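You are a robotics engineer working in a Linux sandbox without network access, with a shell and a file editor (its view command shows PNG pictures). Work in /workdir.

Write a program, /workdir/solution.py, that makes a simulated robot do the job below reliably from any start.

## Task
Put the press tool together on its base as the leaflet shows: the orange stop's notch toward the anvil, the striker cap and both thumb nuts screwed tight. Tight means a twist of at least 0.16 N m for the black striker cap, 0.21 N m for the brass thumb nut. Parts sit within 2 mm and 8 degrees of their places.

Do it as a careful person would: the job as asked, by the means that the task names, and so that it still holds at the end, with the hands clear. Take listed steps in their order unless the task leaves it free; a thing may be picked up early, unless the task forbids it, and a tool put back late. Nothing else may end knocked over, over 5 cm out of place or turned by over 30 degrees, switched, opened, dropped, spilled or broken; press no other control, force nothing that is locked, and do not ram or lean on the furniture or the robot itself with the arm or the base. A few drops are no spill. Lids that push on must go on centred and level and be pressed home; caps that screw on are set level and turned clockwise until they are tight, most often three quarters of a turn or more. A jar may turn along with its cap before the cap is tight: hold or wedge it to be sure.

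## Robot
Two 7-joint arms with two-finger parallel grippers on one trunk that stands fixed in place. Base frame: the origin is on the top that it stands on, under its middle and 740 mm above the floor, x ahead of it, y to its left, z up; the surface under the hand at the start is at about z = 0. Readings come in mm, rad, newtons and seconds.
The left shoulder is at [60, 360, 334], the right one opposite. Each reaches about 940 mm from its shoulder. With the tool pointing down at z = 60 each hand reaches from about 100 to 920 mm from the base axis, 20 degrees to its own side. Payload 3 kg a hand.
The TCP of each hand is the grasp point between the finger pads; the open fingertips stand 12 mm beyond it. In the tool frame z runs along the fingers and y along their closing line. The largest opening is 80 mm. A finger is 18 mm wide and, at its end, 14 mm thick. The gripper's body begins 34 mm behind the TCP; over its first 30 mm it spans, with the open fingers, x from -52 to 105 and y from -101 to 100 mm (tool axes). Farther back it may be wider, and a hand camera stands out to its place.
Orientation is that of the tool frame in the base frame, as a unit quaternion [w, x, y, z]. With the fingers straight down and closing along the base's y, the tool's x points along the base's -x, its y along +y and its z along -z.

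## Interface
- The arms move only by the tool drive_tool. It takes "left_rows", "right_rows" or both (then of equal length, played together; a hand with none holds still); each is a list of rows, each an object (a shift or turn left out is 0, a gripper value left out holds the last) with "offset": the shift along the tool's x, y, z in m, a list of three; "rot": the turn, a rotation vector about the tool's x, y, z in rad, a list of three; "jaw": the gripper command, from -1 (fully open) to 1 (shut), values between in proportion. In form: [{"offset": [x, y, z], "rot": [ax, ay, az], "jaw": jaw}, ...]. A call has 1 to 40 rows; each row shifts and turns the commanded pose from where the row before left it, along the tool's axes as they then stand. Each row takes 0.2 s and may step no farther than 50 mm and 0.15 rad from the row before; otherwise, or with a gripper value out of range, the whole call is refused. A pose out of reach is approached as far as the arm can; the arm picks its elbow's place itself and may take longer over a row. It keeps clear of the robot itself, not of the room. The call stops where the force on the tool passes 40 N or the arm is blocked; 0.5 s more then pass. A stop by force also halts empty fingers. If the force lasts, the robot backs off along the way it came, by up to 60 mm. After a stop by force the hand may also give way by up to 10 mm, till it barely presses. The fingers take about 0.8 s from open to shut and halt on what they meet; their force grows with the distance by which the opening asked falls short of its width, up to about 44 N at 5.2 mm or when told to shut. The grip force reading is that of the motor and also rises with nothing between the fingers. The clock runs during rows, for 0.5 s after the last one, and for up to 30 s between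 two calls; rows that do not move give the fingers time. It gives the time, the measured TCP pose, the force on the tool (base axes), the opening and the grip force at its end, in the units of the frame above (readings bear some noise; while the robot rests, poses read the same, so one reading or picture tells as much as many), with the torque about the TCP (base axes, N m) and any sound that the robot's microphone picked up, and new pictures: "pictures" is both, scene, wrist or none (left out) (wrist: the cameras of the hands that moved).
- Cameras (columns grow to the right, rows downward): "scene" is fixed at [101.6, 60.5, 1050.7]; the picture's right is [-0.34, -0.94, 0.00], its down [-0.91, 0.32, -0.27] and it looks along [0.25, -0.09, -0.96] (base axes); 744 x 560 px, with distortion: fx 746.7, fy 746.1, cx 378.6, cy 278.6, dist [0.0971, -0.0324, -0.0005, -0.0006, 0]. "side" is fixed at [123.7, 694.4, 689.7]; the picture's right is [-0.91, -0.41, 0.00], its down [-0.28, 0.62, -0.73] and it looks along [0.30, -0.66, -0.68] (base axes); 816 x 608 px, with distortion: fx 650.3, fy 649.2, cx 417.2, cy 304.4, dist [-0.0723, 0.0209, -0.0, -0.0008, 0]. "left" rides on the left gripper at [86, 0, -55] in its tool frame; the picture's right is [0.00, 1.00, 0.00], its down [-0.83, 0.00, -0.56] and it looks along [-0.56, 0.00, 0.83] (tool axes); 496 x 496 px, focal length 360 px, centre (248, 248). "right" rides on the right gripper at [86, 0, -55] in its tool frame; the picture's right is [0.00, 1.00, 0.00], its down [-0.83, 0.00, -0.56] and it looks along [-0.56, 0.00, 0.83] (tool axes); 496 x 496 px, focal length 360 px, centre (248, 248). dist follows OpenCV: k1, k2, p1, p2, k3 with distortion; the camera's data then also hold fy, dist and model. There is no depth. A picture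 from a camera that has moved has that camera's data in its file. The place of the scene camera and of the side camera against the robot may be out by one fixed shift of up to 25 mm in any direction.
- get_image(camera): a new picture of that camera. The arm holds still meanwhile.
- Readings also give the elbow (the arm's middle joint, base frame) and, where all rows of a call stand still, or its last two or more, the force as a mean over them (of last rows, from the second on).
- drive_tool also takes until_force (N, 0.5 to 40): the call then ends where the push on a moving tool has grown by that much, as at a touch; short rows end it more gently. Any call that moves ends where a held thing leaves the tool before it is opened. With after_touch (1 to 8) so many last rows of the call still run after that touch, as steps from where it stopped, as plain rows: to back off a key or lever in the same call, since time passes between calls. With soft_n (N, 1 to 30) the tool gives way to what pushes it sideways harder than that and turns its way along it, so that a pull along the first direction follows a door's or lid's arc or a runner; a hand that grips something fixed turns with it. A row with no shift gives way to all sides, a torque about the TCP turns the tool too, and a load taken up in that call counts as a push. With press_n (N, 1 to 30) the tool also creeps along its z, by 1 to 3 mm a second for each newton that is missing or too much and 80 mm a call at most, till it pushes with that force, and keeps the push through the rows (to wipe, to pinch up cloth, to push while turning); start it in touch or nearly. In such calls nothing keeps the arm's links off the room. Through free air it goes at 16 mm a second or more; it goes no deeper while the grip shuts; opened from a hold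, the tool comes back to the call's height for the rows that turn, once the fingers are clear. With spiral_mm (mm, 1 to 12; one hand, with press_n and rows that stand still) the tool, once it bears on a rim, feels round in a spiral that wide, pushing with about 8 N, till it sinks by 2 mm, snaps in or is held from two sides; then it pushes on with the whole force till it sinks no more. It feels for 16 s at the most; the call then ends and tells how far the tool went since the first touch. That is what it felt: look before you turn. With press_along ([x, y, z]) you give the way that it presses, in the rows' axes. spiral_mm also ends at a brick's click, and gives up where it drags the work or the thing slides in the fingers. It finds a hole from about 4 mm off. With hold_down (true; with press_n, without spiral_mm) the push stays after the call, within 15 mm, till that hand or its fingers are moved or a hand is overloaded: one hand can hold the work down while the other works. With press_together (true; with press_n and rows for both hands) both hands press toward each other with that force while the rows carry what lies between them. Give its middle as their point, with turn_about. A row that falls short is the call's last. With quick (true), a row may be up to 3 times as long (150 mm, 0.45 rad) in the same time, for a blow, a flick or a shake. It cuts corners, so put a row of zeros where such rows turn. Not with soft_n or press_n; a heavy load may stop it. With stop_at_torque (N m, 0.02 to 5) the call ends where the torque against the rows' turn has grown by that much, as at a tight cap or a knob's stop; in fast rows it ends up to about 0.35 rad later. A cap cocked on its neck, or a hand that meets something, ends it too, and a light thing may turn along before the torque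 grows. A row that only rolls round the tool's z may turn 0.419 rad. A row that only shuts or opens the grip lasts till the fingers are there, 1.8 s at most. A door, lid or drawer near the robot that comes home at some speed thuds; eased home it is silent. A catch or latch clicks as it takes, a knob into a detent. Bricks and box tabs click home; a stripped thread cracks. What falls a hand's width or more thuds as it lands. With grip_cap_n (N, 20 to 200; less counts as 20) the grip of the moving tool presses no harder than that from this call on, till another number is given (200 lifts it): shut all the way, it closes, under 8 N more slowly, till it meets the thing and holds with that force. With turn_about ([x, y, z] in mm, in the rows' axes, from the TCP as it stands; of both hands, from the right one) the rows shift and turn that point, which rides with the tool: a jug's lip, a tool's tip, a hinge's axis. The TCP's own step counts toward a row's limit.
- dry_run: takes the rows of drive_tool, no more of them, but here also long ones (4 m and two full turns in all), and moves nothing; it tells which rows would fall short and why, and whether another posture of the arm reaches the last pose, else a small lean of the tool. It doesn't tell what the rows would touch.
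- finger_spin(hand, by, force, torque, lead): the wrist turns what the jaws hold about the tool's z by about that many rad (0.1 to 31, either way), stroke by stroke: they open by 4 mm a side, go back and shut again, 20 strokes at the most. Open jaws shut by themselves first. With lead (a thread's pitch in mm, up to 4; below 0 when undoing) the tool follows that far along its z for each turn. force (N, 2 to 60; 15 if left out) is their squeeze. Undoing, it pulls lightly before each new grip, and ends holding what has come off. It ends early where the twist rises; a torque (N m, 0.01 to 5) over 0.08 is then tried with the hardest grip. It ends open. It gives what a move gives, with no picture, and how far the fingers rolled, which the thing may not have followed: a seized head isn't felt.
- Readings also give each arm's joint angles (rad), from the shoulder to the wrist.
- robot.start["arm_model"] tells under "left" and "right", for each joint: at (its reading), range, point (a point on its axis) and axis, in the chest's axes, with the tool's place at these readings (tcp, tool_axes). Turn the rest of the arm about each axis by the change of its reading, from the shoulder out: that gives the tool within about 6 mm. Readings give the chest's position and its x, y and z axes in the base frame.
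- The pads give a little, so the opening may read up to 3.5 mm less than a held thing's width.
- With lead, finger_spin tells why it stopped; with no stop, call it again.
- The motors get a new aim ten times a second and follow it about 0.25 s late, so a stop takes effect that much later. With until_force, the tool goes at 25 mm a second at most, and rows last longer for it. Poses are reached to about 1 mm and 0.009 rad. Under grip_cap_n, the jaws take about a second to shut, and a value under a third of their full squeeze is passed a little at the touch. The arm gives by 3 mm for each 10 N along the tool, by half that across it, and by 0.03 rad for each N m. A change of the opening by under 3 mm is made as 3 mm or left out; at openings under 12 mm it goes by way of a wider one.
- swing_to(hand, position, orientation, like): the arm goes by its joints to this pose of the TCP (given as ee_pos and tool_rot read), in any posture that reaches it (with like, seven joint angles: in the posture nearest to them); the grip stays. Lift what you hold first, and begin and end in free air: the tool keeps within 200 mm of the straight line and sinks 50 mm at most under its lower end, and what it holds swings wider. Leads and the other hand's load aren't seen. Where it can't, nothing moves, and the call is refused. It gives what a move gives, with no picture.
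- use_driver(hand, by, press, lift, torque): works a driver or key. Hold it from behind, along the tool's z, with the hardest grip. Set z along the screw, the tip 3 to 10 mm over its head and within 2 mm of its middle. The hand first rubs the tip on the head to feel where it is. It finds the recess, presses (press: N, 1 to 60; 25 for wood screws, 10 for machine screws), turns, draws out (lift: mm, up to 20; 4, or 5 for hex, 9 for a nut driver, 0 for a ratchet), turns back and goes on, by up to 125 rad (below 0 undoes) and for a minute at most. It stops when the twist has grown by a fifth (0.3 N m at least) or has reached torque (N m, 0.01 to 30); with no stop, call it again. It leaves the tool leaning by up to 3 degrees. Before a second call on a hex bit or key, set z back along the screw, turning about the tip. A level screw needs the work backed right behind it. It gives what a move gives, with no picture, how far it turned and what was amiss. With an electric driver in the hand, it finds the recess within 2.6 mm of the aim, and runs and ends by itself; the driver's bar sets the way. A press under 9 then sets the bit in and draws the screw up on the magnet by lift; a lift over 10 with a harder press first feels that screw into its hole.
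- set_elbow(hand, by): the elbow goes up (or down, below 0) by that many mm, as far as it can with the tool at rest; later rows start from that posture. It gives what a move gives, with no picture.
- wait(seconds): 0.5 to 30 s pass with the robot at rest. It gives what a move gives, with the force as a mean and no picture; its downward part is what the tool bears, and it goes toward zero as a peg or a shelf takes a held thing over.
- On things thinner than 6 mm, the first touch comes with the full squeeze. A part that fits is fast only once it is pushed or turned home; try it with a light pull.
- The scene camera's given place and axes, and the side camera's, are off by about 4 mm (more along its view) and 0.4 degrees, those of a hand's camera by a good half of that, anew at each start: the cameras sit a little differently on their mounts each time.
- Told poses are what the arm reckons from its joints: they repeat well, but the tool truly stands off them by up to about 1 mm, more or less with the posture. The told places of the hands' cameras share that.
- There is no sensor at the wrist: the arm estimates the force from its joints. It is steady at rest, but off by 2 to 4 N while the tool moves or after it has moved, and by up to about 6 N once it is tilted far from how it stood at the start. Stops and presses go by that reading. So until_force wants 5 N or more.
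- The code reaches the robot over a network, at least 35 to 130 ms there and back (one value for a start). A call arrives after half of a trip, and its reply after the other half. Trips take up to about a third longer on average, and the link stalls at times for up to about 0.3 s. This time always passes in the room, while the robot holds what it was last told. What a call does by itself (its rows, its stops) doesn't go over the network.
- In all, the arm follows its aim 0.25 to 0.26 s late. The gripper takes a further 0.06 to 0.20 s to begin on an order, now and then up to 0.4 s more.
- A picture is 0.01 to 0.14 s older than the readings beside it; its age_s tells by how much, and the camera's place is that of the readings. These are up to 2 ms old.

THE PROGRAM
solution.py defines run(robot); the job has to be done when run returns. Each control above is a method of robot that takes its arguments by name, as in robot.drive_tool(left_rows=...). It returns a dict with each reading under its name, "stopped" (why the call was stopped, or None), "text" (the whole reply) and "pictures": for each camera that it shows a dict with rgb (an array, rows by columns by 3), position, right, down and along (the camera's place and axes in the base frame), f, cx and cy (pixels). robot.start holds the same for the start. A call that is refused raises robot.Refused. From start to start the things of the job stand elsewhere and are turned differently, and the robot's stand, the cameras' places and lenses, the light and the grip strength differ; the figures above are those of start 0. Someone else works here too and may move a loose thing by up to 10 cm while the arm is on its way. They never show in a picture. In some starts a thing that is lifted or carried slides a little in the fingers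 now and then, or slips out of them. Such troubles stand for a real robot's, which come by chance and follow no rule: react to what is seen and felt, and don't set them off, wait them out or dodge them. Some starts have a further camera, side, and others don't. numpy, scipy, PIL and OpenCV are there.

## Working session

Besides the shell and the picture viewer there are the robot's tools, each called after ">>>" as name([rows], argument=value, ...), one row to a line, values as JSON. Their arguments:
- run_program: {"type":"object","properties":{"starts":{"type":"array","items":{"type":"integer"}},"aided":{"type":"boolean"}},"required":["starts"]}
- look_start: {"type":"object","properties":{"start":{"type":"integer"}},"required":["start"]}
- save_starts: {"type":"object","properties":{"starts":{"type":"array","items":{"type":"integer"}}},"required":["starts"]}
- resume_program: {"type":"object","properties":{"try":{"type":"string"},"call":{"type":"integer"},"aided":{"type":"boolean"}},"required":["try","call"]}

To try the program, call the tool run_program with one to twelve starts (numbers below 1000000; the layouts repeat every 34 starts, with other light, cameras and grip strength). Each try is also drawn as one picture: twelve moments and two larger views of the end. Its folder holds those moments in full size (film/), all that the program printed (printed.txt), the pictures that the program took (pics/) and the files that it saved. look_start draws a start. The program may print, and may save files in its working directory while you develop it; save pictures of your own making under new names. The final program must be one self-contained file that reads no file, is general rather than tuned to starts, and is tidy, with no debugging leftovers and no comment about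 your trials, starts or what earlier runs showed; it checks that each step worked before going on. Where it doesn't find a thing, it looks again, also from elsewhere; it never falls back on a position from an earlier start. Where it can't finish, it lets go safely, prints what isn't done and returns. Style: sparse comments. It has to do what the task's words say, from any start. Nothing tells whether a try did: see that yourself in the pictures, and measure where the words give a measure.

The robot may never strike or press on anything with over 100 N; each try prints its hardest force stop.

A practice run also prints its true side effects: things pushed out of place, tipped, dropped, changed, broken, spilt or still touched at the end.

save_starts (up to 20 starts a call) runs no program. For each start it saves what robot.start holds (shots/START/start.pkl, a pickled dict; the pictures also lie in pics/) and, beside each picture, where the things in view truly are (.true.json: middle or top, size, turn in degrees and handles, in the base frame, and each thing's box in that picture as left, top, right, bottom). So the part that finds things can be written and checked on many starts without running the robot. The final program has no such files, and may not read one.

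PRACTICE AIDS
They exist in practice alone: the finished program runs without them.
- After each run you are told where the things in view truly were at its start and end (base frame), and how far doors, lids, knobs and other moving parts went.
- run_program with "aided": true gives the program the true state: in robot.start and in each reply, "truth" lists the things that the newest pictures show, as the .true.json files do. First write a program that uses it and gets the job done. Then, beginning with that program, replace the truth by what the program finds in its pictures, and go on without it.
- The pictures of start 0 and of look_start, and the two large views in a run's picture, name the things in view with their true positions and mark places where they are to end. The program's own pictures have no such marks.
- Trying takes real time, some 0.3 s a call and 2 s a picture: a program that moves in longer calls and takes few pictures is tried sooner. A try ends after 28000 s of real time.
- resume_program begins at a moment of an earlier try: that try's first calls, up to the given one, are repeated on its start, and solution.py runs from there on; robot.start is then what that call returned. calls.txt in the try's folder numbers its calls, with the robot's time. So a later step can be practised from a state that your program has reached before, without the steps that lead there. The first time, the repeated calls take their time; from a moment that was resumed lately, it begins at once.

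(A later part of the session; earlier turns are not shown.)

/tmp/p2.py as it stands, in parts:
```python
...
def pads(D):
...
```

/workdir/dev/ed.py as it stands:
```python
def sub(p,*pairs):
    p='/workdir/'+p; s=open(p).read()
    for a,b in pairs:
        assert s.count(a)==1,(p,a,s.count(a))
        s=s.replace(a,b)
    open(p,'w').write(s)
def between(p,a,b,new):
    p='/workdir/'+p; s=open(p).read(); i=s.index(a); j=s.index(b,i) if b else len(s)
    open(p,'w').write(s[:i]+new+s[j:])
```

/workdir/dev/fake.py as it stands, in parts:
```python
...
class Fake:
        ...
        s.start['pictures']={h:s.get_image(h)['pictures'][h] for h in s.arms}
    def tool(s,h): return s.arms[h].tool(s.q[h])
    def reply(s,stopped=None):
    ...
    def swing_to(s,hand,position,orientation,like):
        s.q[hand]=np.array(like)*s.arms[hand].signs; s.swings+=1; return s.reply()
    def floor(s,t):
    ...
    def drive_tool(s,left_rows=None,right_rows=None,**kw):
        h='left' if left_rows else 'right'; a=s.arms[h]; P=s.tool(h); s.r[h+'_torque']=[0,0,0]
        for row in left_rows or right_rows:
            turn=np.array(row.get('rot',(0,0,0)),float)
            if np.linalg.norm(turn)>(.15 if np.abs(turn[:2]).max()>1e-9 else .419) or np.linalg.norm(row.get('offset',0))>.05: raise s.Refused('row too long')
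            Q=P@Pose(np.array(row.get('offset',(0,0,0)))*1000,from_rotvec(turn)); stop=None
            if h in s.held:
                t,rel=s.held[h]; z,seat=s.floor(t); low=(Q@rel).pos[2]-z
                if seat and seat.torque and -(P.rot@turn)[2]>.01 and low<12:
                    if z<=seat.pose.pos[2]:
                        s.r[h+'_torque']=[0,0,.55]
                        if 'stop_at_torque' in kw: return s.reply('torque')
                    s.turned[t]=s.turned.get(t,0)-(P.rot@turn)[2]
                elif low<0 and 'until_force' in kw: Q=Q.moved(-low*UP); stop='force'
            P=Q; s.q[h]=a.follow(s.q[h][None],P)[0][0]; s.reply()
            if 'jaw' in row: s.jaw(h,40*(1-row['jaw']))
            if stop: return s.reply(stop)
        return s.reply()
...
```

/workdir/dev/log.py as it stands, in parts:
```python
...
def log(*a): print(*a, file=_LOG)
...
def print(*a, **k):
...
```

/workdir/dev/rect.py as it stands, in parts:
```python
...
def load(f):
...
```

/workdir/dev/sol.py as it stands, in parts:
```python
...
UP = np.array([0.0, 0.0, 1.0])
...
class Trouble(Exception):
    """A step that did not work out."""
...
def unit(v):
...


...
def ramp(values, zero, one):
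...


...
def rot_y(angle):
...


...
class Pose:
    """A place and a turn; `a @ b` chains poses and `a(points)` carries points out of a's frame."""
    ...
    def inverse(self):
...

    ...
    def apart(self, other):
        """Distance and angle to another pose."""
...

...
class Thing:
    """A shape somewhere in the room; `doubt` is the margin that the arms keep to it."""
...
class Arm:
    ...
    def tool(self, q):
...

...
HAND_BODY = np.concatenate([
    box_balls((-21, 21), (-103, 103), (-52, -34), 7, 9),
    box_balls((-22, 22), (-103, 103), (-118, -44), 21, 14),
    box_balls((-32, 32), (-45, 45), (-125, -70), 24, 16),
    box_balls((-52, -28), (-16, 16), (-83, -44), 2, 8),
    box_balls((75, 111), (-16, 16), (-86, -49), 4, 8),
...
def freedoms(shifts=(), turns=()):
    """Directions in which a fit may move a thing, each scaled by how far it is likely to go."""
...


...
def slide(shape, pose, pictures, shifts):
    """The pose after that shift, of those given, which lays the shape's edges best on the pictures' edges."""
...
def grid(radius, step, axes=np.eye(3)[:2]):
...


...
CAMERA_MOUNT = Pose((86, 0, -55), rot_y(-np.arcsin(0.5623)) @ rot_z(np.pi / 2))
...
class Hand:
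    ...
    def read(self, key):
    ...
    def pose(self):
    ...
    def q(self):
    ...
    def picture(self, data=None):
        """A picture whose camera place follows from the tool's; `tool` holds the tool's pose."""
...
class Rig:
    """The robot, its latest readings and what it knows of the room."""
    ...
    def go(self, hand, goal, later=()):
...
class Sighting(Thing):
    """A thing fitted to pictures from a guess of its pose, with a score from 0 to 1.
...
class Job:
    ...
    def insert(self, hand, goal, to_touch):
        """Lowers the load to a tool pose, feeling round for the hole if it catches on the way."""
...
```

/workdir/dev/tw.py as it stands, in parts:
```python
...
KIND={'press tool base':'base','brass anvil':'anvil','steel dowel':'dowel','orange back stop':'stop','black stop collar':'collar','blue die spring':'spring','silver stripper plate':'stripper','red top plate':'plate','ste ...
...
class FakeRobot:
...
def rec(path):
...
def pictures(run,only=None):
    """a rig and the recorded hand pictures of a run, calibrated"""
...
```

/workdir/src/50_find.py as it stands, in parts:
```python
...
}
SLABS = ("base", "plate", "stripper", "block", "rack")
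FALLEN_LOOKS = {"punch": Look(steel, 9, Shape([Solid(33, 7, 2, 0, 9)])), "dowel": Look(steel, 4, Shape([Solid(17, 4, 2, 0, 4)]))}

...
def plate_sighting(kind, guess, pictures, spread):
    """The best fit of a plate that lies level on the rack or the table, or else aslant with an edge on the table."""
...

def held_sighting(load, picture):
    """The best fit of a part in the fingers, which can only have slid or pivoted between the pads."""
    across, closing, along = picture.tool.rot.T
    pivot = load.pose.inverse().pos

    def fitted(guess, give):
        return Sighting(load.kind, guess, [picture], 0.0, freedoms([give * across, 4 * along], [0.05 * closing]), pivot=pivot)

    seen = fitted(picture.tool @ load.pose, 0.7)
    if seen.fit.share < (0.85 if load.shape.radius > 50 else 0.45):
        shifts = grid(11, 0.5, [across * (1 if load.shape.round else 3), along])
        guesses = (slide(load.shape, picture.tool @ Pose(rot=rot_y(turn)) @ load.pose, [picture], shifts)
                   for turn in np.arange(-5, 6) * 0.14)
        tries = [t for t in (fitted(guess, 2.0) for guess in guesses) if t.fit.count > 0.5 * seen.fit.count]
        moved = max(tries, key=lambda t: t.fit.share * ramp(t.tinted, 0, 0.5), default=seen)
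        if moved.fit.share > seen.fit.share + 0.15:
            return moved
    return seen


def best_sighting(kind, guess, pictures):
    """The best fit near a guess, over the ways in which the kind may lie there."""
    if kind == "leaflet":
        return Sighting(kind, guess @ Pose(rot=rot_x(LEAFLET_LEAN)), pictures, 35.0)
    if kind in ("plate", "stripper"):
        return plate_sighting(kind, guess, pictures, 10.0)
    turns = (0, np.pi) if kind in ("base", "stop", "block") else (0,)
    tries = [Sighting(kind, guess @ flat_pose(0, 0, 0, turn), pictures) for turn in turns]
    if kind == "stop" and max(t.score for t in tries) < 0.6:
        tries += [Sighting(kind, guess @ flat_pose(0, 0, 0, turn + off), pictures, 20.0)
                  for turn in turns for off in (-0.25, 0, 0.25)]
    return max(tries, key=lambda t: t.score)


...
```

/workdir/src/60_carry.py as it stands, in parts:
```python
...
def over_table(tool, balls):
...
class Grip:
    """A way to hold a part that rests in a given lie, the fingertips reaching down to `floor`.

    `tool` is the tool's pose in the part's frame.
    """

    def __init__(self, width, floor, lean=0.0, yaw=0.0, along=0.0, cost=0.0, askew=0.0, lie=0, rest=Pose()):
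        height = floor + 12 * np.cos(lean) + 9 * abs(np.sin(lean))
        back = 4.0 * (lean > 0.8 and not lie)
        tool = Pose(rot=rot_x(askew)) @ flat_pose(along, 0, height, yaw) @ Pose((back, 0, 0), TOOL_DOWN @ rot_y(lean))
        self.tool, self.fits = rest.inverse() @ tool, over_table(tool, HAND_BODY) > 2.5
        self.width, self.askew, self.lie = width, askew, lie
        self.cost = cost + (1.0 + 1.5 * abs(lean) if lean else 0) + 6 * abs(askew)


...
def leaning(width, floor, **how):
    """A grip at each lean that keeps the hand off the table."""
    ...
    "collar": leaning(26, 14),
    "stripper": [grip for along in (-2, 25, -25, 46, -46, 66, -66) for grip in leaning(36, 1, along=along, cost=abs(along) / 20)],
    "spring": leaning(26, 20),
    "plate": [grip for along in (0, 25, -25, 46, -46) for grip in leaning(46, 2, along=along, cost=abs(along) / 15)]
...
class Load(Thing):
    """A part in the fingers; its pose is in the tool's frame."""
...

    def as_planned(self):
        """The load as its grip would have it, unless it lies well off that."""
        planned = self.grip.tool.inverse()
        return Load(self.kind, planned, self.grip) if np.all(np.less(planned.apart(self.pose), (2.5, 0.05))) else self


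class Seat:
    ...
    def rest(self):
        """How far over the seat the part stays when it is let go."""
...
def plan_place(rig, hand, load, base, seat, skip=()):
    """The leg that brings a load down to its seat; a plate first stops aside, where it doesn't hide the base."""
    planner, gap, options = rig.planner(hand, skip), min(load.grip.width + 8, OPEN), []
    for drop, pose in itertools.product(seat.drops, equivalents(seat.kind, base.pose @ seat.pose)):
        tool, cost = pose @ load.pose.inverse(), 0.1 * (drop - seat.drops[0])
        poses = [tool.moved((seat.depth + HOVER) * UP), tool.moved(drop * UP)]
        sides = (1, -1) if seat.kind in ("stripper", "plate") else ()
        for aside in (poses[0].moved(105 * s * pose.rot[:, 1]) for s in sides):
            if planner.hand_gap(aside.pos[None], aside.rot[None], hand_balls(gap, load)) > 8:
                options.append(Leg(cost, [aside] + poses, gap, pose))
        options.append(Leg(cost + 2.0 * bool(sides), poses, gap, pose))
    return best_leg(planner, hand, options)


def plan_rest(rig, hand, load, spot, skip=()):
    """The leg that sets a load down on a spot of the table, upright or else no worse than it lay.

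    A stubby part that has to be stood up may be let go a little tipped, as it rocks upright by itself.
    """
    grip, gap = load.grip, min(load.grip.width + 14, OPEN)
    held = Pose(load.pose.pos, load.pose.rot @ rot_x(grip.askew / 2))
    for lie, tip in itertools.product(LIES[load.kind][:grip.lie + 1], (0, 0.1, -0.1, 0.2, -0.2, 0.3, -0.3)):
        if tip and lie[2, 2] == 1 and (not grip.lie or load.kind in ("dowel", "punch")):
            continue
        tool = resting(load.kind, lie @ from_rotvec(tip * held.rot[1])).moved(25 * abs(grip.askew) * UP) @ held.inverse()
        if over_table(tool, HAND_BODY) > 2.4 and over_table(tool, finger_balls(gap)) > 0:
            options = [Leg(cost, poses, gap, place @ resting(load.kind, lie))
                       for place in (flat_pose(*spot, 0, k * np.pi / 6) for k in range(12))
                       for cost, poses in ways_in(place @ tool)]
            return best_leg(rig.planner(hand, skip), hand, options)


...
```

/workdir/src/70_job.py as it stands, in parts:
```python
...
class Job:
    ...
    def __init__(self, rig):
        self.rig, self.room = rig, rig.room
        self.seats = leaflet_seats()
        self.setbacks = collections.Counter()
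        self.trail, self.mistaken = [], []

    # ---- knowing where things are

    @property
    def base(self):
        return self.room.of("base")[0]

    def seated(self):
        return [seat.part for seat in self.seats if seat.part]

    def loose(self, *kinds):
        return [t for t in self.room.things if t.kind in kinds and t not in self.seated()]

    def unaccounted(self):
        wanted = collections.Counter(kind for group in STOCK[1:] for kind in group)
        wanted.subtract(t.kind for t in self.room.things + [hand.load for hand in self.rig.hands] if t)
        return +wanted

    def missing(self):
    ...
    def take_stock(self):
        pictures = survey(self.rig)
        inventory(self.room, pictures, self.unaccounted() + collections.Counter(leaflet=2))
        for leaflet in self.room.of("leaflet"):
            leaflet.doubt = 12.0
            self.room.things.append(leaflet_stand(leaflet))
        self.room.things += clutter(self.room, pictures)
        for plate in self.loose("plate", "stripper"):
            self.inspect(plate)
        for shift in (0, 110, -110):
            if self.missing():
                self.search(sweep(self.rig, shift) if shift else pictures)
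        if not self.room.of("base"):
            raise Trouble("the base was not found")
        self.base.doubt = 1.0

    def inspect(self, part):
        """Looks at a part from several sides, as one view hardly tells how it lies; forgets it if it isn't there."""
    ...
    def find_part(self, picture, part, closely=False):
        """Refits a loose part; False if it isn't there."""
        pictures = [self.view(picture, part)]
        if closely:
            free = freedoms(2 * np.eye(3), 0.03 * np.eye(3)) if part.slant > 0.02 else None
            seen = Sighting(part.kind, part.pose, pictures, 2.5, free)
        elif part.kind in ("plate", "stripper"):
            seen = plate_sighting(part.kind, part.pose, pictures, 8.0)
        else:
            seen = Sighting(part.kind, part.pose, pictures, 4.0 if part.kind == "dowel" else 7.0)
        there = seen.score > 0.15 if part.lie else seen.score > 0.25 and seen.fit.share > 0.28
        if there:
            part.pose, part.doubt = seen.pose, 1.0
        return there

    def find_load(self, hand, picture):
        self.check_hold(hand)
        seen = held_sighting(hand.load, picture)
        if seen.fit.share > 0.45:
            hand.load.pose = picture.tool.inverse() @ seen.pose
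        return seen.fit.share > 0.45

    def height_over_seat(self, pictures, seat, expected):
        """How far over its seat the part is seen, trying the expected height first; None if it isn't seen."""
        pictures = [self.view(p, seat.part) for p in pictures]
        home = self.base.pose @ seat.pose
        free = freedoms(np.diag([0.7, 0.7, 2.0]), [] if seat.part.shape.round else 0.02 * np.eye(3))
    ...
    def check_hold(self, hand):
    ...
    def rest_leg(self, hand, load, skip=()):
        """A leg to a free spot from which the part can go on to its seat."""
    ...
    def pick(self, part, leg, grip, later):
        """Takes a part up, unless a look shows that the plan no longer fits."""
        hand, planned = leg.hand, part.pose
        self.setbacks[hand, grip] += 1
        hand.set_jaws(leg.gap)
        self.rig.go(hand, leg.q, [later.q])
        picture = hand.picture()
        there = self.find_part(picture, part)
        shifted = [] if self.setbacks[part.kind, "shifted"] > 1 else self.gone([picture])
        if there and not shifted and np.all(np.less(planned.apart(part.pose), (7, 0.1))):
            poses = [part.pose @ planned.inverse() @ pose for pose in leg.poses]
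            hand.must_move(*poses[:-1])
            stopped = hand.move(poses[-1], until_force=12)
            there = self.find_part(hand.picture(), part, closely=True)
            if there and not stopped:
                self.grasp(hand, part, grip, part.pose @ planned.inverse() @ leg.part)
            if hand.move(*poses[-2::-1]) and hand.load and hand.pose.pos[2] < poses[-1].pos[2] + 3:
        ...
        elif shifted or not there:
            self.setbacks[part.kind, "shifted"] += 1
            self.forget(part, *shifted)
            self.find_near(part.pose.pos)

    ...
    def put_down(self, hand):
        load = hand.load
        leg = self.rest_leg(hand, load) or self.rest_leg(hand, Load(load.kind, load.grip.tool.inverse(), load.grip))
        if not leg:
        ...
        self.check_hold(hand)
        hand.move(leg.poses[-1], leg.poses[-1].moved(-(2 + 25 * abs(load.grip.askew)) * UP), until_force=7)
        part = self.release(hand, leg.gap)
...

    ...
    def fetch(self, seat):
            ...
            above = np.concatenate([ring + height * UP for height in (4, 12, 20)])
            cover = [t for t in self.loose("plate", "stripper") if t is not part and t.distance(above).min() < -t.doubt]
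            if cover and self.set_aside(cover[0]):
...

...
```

View /workdir/view/a.png

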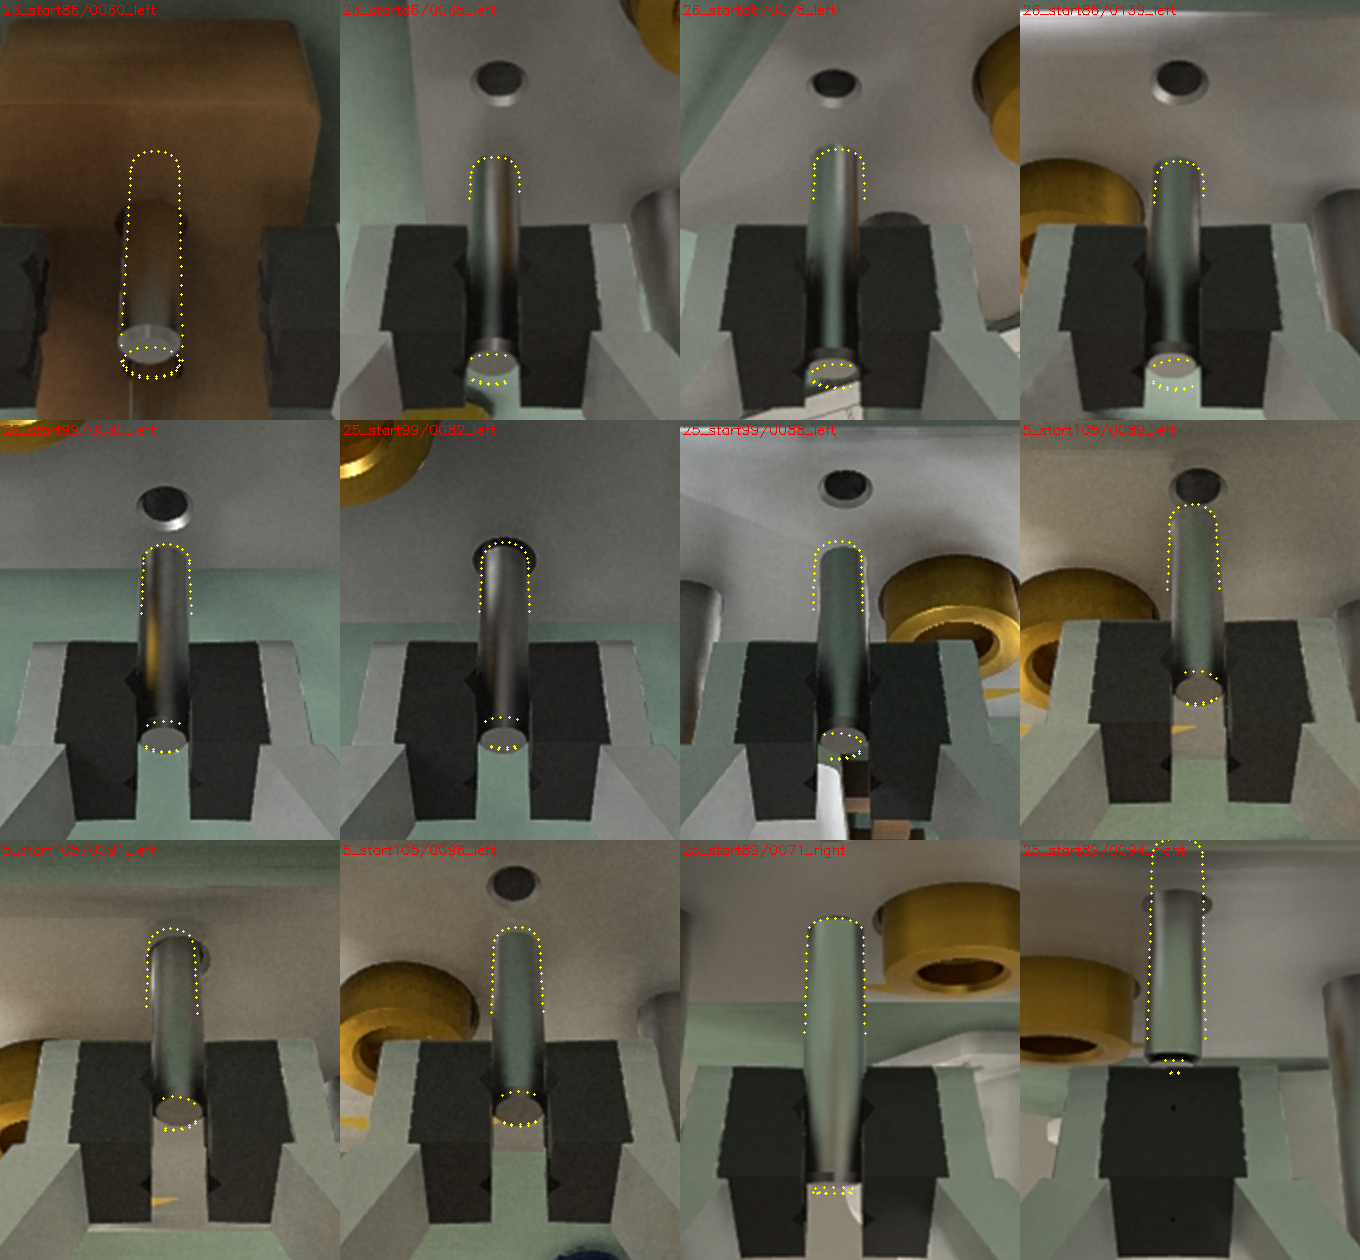

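```bash
cd /workdir && cat > /tmp/held_data.py <<'E'
import sys,re; sys.path.insert(0,'/workdir/dev')
from tw import *
out=[]
for d in sorted(glob.glob('/workdir/runs/02[5-6]*')):
    L=open(d+'/log.txt').read().split('\n'); calls=[int(L[i-1].split()[0][1:]) for i,l in enumerate(L) if l.startswith('< HELD') and 'pic' in L[i-1]]
    rig,P=pictures(d,set(calls)|set(range(1,12)))
    for p in P:
        n=int(p.name.split('/')[1][:4])
        if n in calls:
            c,data,r,t=rec(glob.glob(f'{d}/rec/{n:04d}_*')[0])
            out.append(dict(name=d[-12:].split('/')[-1]+f'#{n}',file=glob.glob(f'{d}/rec/{n:04d}_*')[0],mount=p.hand.mount.pos,table=p.table))
pickle.dump(out,open('/tmp/held.pkl','wb')); print(len(out))
E
python3 /tmp/held_data.py
cat > /tmp/held_test.py <<'E'
import sys,re; sys.path.insert(0,'/workdir/dev')
from tw import *
import sol
def variant(load,picture,side,narrow):
    across, closing, along = picture.tool.rot.T
    pivot = load.pose.inverse().pos
    def fitted(guess, give):
        return Sighting(load.kind, guess, [picture], 0.0, freedoms([give * across, 4 * along]+[side*closing]*bool(side), [0.05 * closing]), pivot=pivot)
    seen = fitted(picture.tool @ load.pose, 0.7)
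    if seen.fit.share < (0.85 if load.shape.radius > 50 else 0.45):
        level=unit(np.cross(closing,UP))
        shifts = grid(11, 0.5, [across * (1 if load.shape.round else 3), along]) if not (narrow and load.shape.round) else grid(11,0.5,[0.25*level,UP])
        guesses = (slide(load.shape, picture.tool @ Pose(rot=rot_y(turn)) @ load.pose, [picture], shifts) for turn in np.arange(-5, 6) * 0.14)
        tries = [t for t in (fitted(guess, 0.7 if narrow and load.shape.round else 2.0) for guess in guesses) if t.fit.count > 0.5 * seen.fit.count]
        moved = max(tries, key=lambda t: t.fit.share * ramp(t.tinted, 0, 0.5), default=seen)
        if moved.fit.share > seen.fit.share + 0.15: return moved
    return seen
R=collections.defaultdict(list)
for e in pickle.load(open('/tmp/held.pkl','rb')):
    c,data,r,truth=rec(e['file']); k,pos,rot=r['state']['loads'][c]
    rig=Rig(FakeRobot(r)); h=rig.hands[c=='right']; h.mount=Pose(e['mount'],CAMERA_MOUNT.rot); h.mount_share=1; h.table=e['table']
    p=h.picture(data); load=Thing(k,Pose(pos,rot))
    T=[t for t in truth if KIND.get(t['name'])==k]
    if not T: continue
    t=min(T,key=lambda t:np.linalg.norm(p.tool.pos-t['centre']))
    row=[]
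    for side,narrow in((0,0),(0.4,0),(0.4,1)):
        s=variant(load,p,side,narrow); err=s.middle-t['centre']; row.append((np.linalg.norm(err[:2]),abs(err[2]),s.fit.share,abs(np.degrees(s.pose.tilt)-(t.get('tilt') or 0))))
    R[k].append((e['name'],row))
for k,v in R.items():
    A=np.array([r for _,r in v]); print(k,len(v),'xy mean',A[:,:,0].mean(0),'z',A[:,:,1].mean(0),'share p5',np.percentile(A[:,:,2],5,axis=0),'med',np.median(A[:,:,2],0),'tilt',A[:,:,3].mean(0))
    for n,r in v:
        r=np.array(r)
        if r[:,0].max()>3 : print('    ',n,' | '.join('%.1f %.1f sh%.2f t%.0f'%tuple(x) for x in r))
E
OMP_NUM_THREADS=1 python3 /tmp/held_test.py
```

```text
619
anvil 48 xy mean [0.86 0.85 0.85] z [0.33 0.31 0.31] share p5 [0.8  0.79 0.79] med [0.9 0.9 0.9] tilt [0.6  0.59 0.59]
dowel 104 xy mean [1.28 1.33 1.14] z [0.88 0.91 0.76] share p5 [0.55 0.57 0.57] med [0.77 0.81 0.8 ] tilt [0.99 1.14 0.96]
     025_start105#91 3.8 3.1 sh0.74 t1 | 3.8 3.4 sh0.73 t7 | 2.3 1.9 sh0.67 t1
     025_start105#96 3.4 2.5 sh0.80 t0 | 3.4 2.5 sh0.84 t0 | 3.4 2.5 sh0.84 t0
     025_start99#80 0.6 5.0 sh0.47 t1 | 4.8 3.4 sh0.95 t5 | 0.5 0.2 sh0.85 t1
     025_start99#82 5.3 3.5 sh0.93 t5 | 5.4 3.5 sh0.95 t5 | 0.6 0.3 sh0.78 t6
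     025_start99#88 5.2 3.4 sh0.90 t5 | 5.2 3.4 sh0.75 t5 | 5.2 3.4 sh0.75 t5
     025_start99#90 5.1 4.1 sh0.95 t5 | 5.1 4.1 sh0.80 t5 | 5.1 4.1 sh0.80 t5
     026_start86#68 5.6 4.9 sh0.79 t7 | 5.4 4.9 sh0.83 t7 | 0.2 1.0 sh0.76 t1
     026_start86#70 6.6 4.6 sh0.82 t6 | 6.6 4.6 sh0.90 t6 | 6.6 4.6 sh0.90 t6
     026_start86#78 7.0 4.1 sh0.73 t0 | 7.0 4.1 sh0.76 t1 | 7.0 4.1 sh0.76 t1
     026_start86#80 6.9 4.0 sh0.77 t0 | 7.0 4.0 sh0.79 t0 | 7.0 4.0 sh0.79 t0
     026_start86#139 3.9 0.6 sh0.47 t0 | 4.6 4.6 sh1.00 t5 | 1.0 0.7 sh0.85 t2
     026_start86#141 4.0 1.1 sh0.48 t2 | 3.9 1.0 sh0.48 t2 | 3.9 1.0 sh0.48 t2
stop 48 xy mean [0.64 0.64 0.64] z [0.32 0.33 0.33] share p5 [0.68 0.68 0.68] med [0.9 0.9 0.9] tilt [0.61 0.6  0.6 ]
collar 92 xy mean [0.66 0.66 0.66] z [0.35 0.35 0.35] share p5 [0.77 0.76 0.76] med [0.88 0.88 0.88] tilt [0.42 0.42 0.43]
stripper 51 xy mean [1.18 1.27 1.27] z [1.29 2.13 2.13] share p5 [0.58 0.59 0.59] med [0.77 0.8  0.8 ] tilt [1.08 1.4  1.4 ]
     025_start114#181 16.3 28.6 sh1.00 t32 | 16.3 28.6 sh1.00 t32 | 16.3 28.6 sh1.00 t32
     026_start114#178 11.8 16.1 sh0.12 t13 | 17.8 59.9 sh0.32 t28 | 17.8 59.9 sh0.32 t28
spring 84 xy mean [0.95 1.   0.99] z [0.61 0.56 0.56] share p5 [0.5  0.52 0.52] med [0.64 0.65 0.65] tilt [5.39 5.42 5.44]
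plate 40 xy mean [0.65 0.65 0.65] z [0.43 0.42 0.42] share p5 [0.63 0.68 0.68] med [0.76 0.78 0.78] tilt [0.32 0.29 0.29]
punch 38 xy mean [0.88 0.84 0.84] z [0.58 0.59 0.59] share p5 [0.56 0.62 0.62] med [0.72 0.78 0.78] tilt [0.67 0.6  0.6 ]
cap 38 xy mean [0.7  0.68 0.68] z [0.35 0.35 0.35] share p5 [0.59 0.6  0.6 ] med [0.72 0.72 0.72] tilt [0.58 0.57 0.57]
nut 76 xy mean [0.98 0.97 0.97] z [0.42 0.42 0.42] share p5 [0.54 0.54 0.54] med [0.7 0.7 0.7] tilt [0.56 0.55 0.55]
```

```bash
cd /workdir && python3 - <<'E'
import sys; sys.path.insert(0,'dev')
from ed import sub, between
between('src/50_find.py','def held_sighting(load, picture):','def best_sighting(', '''def held_sighting(load, picture):
    """The best fit of a part in the fingers, which can only have slid or pivoted between the pads."""
    across, closing, along = picture.tool.rot.T
    pivot, slim = load.pose.inverse().pos, load.shape.round

    def fitted(guess, give):
        free = freedoms([give * across, 0.4 * closing, 4 * along], [0.05 * closing])
        return Sighting(load.kind, guess, [picture], 0.0, free, pivot=pivot)

    seen = fitted(picture.tool @ load.pose, 0.7)
    if seen.fit.share < (0.85 if load.kind in PLATES else 0.45):
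        shifts = grid(11, 0.5, [np.cross(closing, UP) * (0.25 if slim else 3), UP])
        guesses = (slide(load.shape, picture.tool @ Pose(rot=rot_y(turn)) @ load.pose, [picture], shifts)
                   for turn in np.arange(-5, 6) * 0.14)
        tries = [fitted(guess, 0.7 if slim else 2.0) for guess in guesses]
        moved = max(tries, key=lambda t: t.fit.share * ramp(t.tinted, 0, 0.5) * (t.fit.count > 0.5 * seen.fit.count))
        if moved.fit.share > seen.fit.share + 0.15 and moved.fit.count > 0.5 * seen.fit.count:
            return moved
    return seen


''')
sub('src/50_find.py', ('''SLABS = ("base", "plate", "stripper", "block", "rack")
''','''PLATES = ("plate", "stripper")
SLABS = PLATES + ("base", "block", "rack")
'''),
('''    if kind in ("plate", "stripper"):
        return plate_sighting(kind, guess, pictures, 10.0)''','''    if kind in PLATES:
        return plate_sighting(kind, guess, pictures, 10.0)'''))
sub('src/60_carry.py', ('''    `tool` is the tool's pose in the part's frame.
    """
''','''    `tool` is the tool's pose in the part's frame; `lift` is how far over the table it has to let the part go.
    """
'''),
('''        self.tool, self.fits = rest.inverse() @ tool, over_table(tool, HAND_BODY) > 2.5
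''','''        self.tool, self.lift = rest.inverse() @ tool, 25 * abs(askew) + (1 - floor) * (floor < 0)
        self.fits = over_table(tool, HAND_BODY) + self.lift > 2.5
'''),
('''    "stripper": [grip for along in (-2, 25, -25, 46, -46, 66, -66) for grip in leaning(36, 1, along=along, cost=abs(along) / 20)],
''','''    "stripper": [grip for along in (-2, 25, -25, 46, -46) for grip in leaning(36, 1, along=along, cost=abs(along) / 20)]
    + [grip for along in (64, -64) for floor, cost in ((-5, 3.3), (1, 6.0)) for grip in leaning(36, floor, along=along, cost=cost)],
'''),
('''if seat.kind in ("stripper", "plate") else ()''','''if seat.kind in PLATES else ()'''),
('''.moved(25 * abs(grip.askew) * UP) @''','''.moved(grip.lift * UP) @'''),
('''    def as_planned(self):
        """The load as its grip would have it, unless it lies well off that."""
        planned = self.grip.tool.inverse()
        return Load(self.kind, planned, self.grip) if np.all(np.less(planned.apart(self.pose), (2.5, 0.05))) else self
''','''    @property
    def ideal(self):
        return Load(self.kind, self.grip.tool.inverse(), self.grip)

    def as_planned(self):
        """The load as its grip would have it, unless it lies well off that."""
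        return self.ideal if np.all(np.less(self.ideal.pose.apart(self.pose), (2.5, 0.05))) else self
'''))
sub('src/70_job.py', ('''self.loose("plate", "stripper"):
            self.inspect(plate)''','''self.loose(*PLATES):
            self.inspect(plate)'''),
('''        elif part.kind in ("plate", "stripper"):''','''        elif part.kind in PLATES:'''),
('''for t in self.loose("plate", "stripper") if t is not part''','''for t in self.loose(*PLATES) if t is not part'''),
('''        there = seen.score > 0.15 if part.lie else seen.score > 0.25 and seen.fit.share > 0.28
''','''        outlined = seen.fit.share > 0.55 and seen.cover > 0.5
        there = outlined or seen.score > (0.15 if part.lie else 0.25)
'''),
('''            self.setbacks[part.kind, "shifted"] += 1
''','''            self.setbacks[part.kind, "shifted"] += 1
            self.setbacks[hand, grip] += 0.3
'''),
('''self.rest_leg(hand, Load(load.kind, load.grip.tool.inverse(), load.grip))''','''self.rest_leg(hand, load.ideal)'''),
('''-(2 + 25 * abs(load.grip.askew)) * UP''','''-(2 + load.grip.lift) * UP'''),
('''    def find_load(self, hand, picture):
        self.check_hold(hand)
        seen = held_sighting(hand.load, picture)
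        if seen.fit.share > 0.45:
            hand.load.pose = picture.tool.inverse() @ seen.pose
        return seen.fit.share > 0.45
''','''    def find_load(self, hand, picture):
        """Refits the held part. A plate that has tipped, or isn't made out, is to be put down and gripped anew."""
        self.check_hold(hand)
        load, seen = hand.load, held_sighting(hand.load, picture)
        if seen.fit.share > 0.45:
            load.pose = picture.tool.inverse() @ seen.pose
        unsure = seen.fit.share <= 0.45 and self.setbacks[load.kind, "regripped"] < 2
        if load.kind in PLATES and (unsure or load.ideal.pose.apart(load.pose)[1] > 0.12):
            self.setbacks.update([(load.kind, "regripped"), (hand, load.grip), load, load])
            raise Trouble(f"the {load.kind} has tipped in the fingers")
'''))
E
grep -n "find_load" src/* dev/*.py | cut -c1-160
```

```text
src/70_job.py:155:    def find_load(self, hand, picture):
src/70_job.py:341:        self.find_load(hand, picture)
src/70_job.py:348:        self.find_load(hand, hand.picture())
dev/blind.py:21:    S.Job.take_stock=stock; S.Job.find_base=lambda *a:True; S.Job.find_part=lambda *a,**k:True; S.Job.find_load=lambda *a:True; S.Job.inspect=la
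dev/log.py:64:for _n in ('find_base', 'find_part', 'find_load', 'height_over_seat'): _wrap(Job, _n, False, True)
dev/sol.py:1841:    def find_load(self, hand, picture):
dev/sol.py:2022:        self.find_load(hand, picture)
dev/sol.py:2029:        self.find_load(hand, hand.picture())
dev/tload.py:6:        L=open(f'/workdir/runs/{run}/log.txt').read(); ns=[int(x) for x in re.findall(r'#(\d+) pic \w+\n< find_load',L)]
```

```bash
cd /workdir && python3 - <<'E'
import sys; sys.path.insert(0,'dev')
from ed import sub, between
sub('src/70_job.py', ('''            self.setbacks.update([(load.kind, "regripped"), (hand, load.grip), load, load])
''','''            self.setbacks.update([(load.kind, "regripped"), (hand, load.grip)])
            self.setbacks[load] = 2
'''))
sub('dev/fake.py', ("    def tool(s,h): return s.arms[h].tool(s.q[h])", "    cmd={}\n    def tool(s,h): return s.cmd.get(h) or s.arms[h].tool(s.q[h])"),
("s.swings+=1;", "s.swings+=1; s.cmd.pop(hand,None);"), ("P=Q; s.q[h]=", "P=Q; s.cmd[h]=P; s.q[h]="))
E
python3 dev/build.py dev/log.py && (echo 10 12 11 15 | xargs -n1 -P 2 sh -c 'OMP_NUM_THREADS=1 timeout 500 python3 dev/blind.py $0 2>&1 | tail -n 3'); grep -h "> pick <stripper" /tmp/dry/b1[02]/log.txt
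```

```text
12 19s swings 76 rests 0 picks 14 worst 6.0 refused 0 The press tool is together. | 
10 24s swings 67 rests 0 picks 14 worst 8.5 refused 0 The press tool is together. | 
11 29s swings 73 rests 0 picks 14 worst 7.1 refused 0 The press tool is together. | 
15 29s swings 78 rests 0 picks 14 worst 6.7 refused 0 The press tool is together. | 
> pick <stripper [229. 374.  14.]> leg(left 1.9 gap 58) grip(36 5.6 askew 0.0 lie 0) leg(left 1.0 gap 44)
> pick <stripper [211. 251.  14.]> leg(right 2.2 gap 58) grip(36 1.2 askew 0.0 lie 0) leg(right 2.6 gap 44)
```

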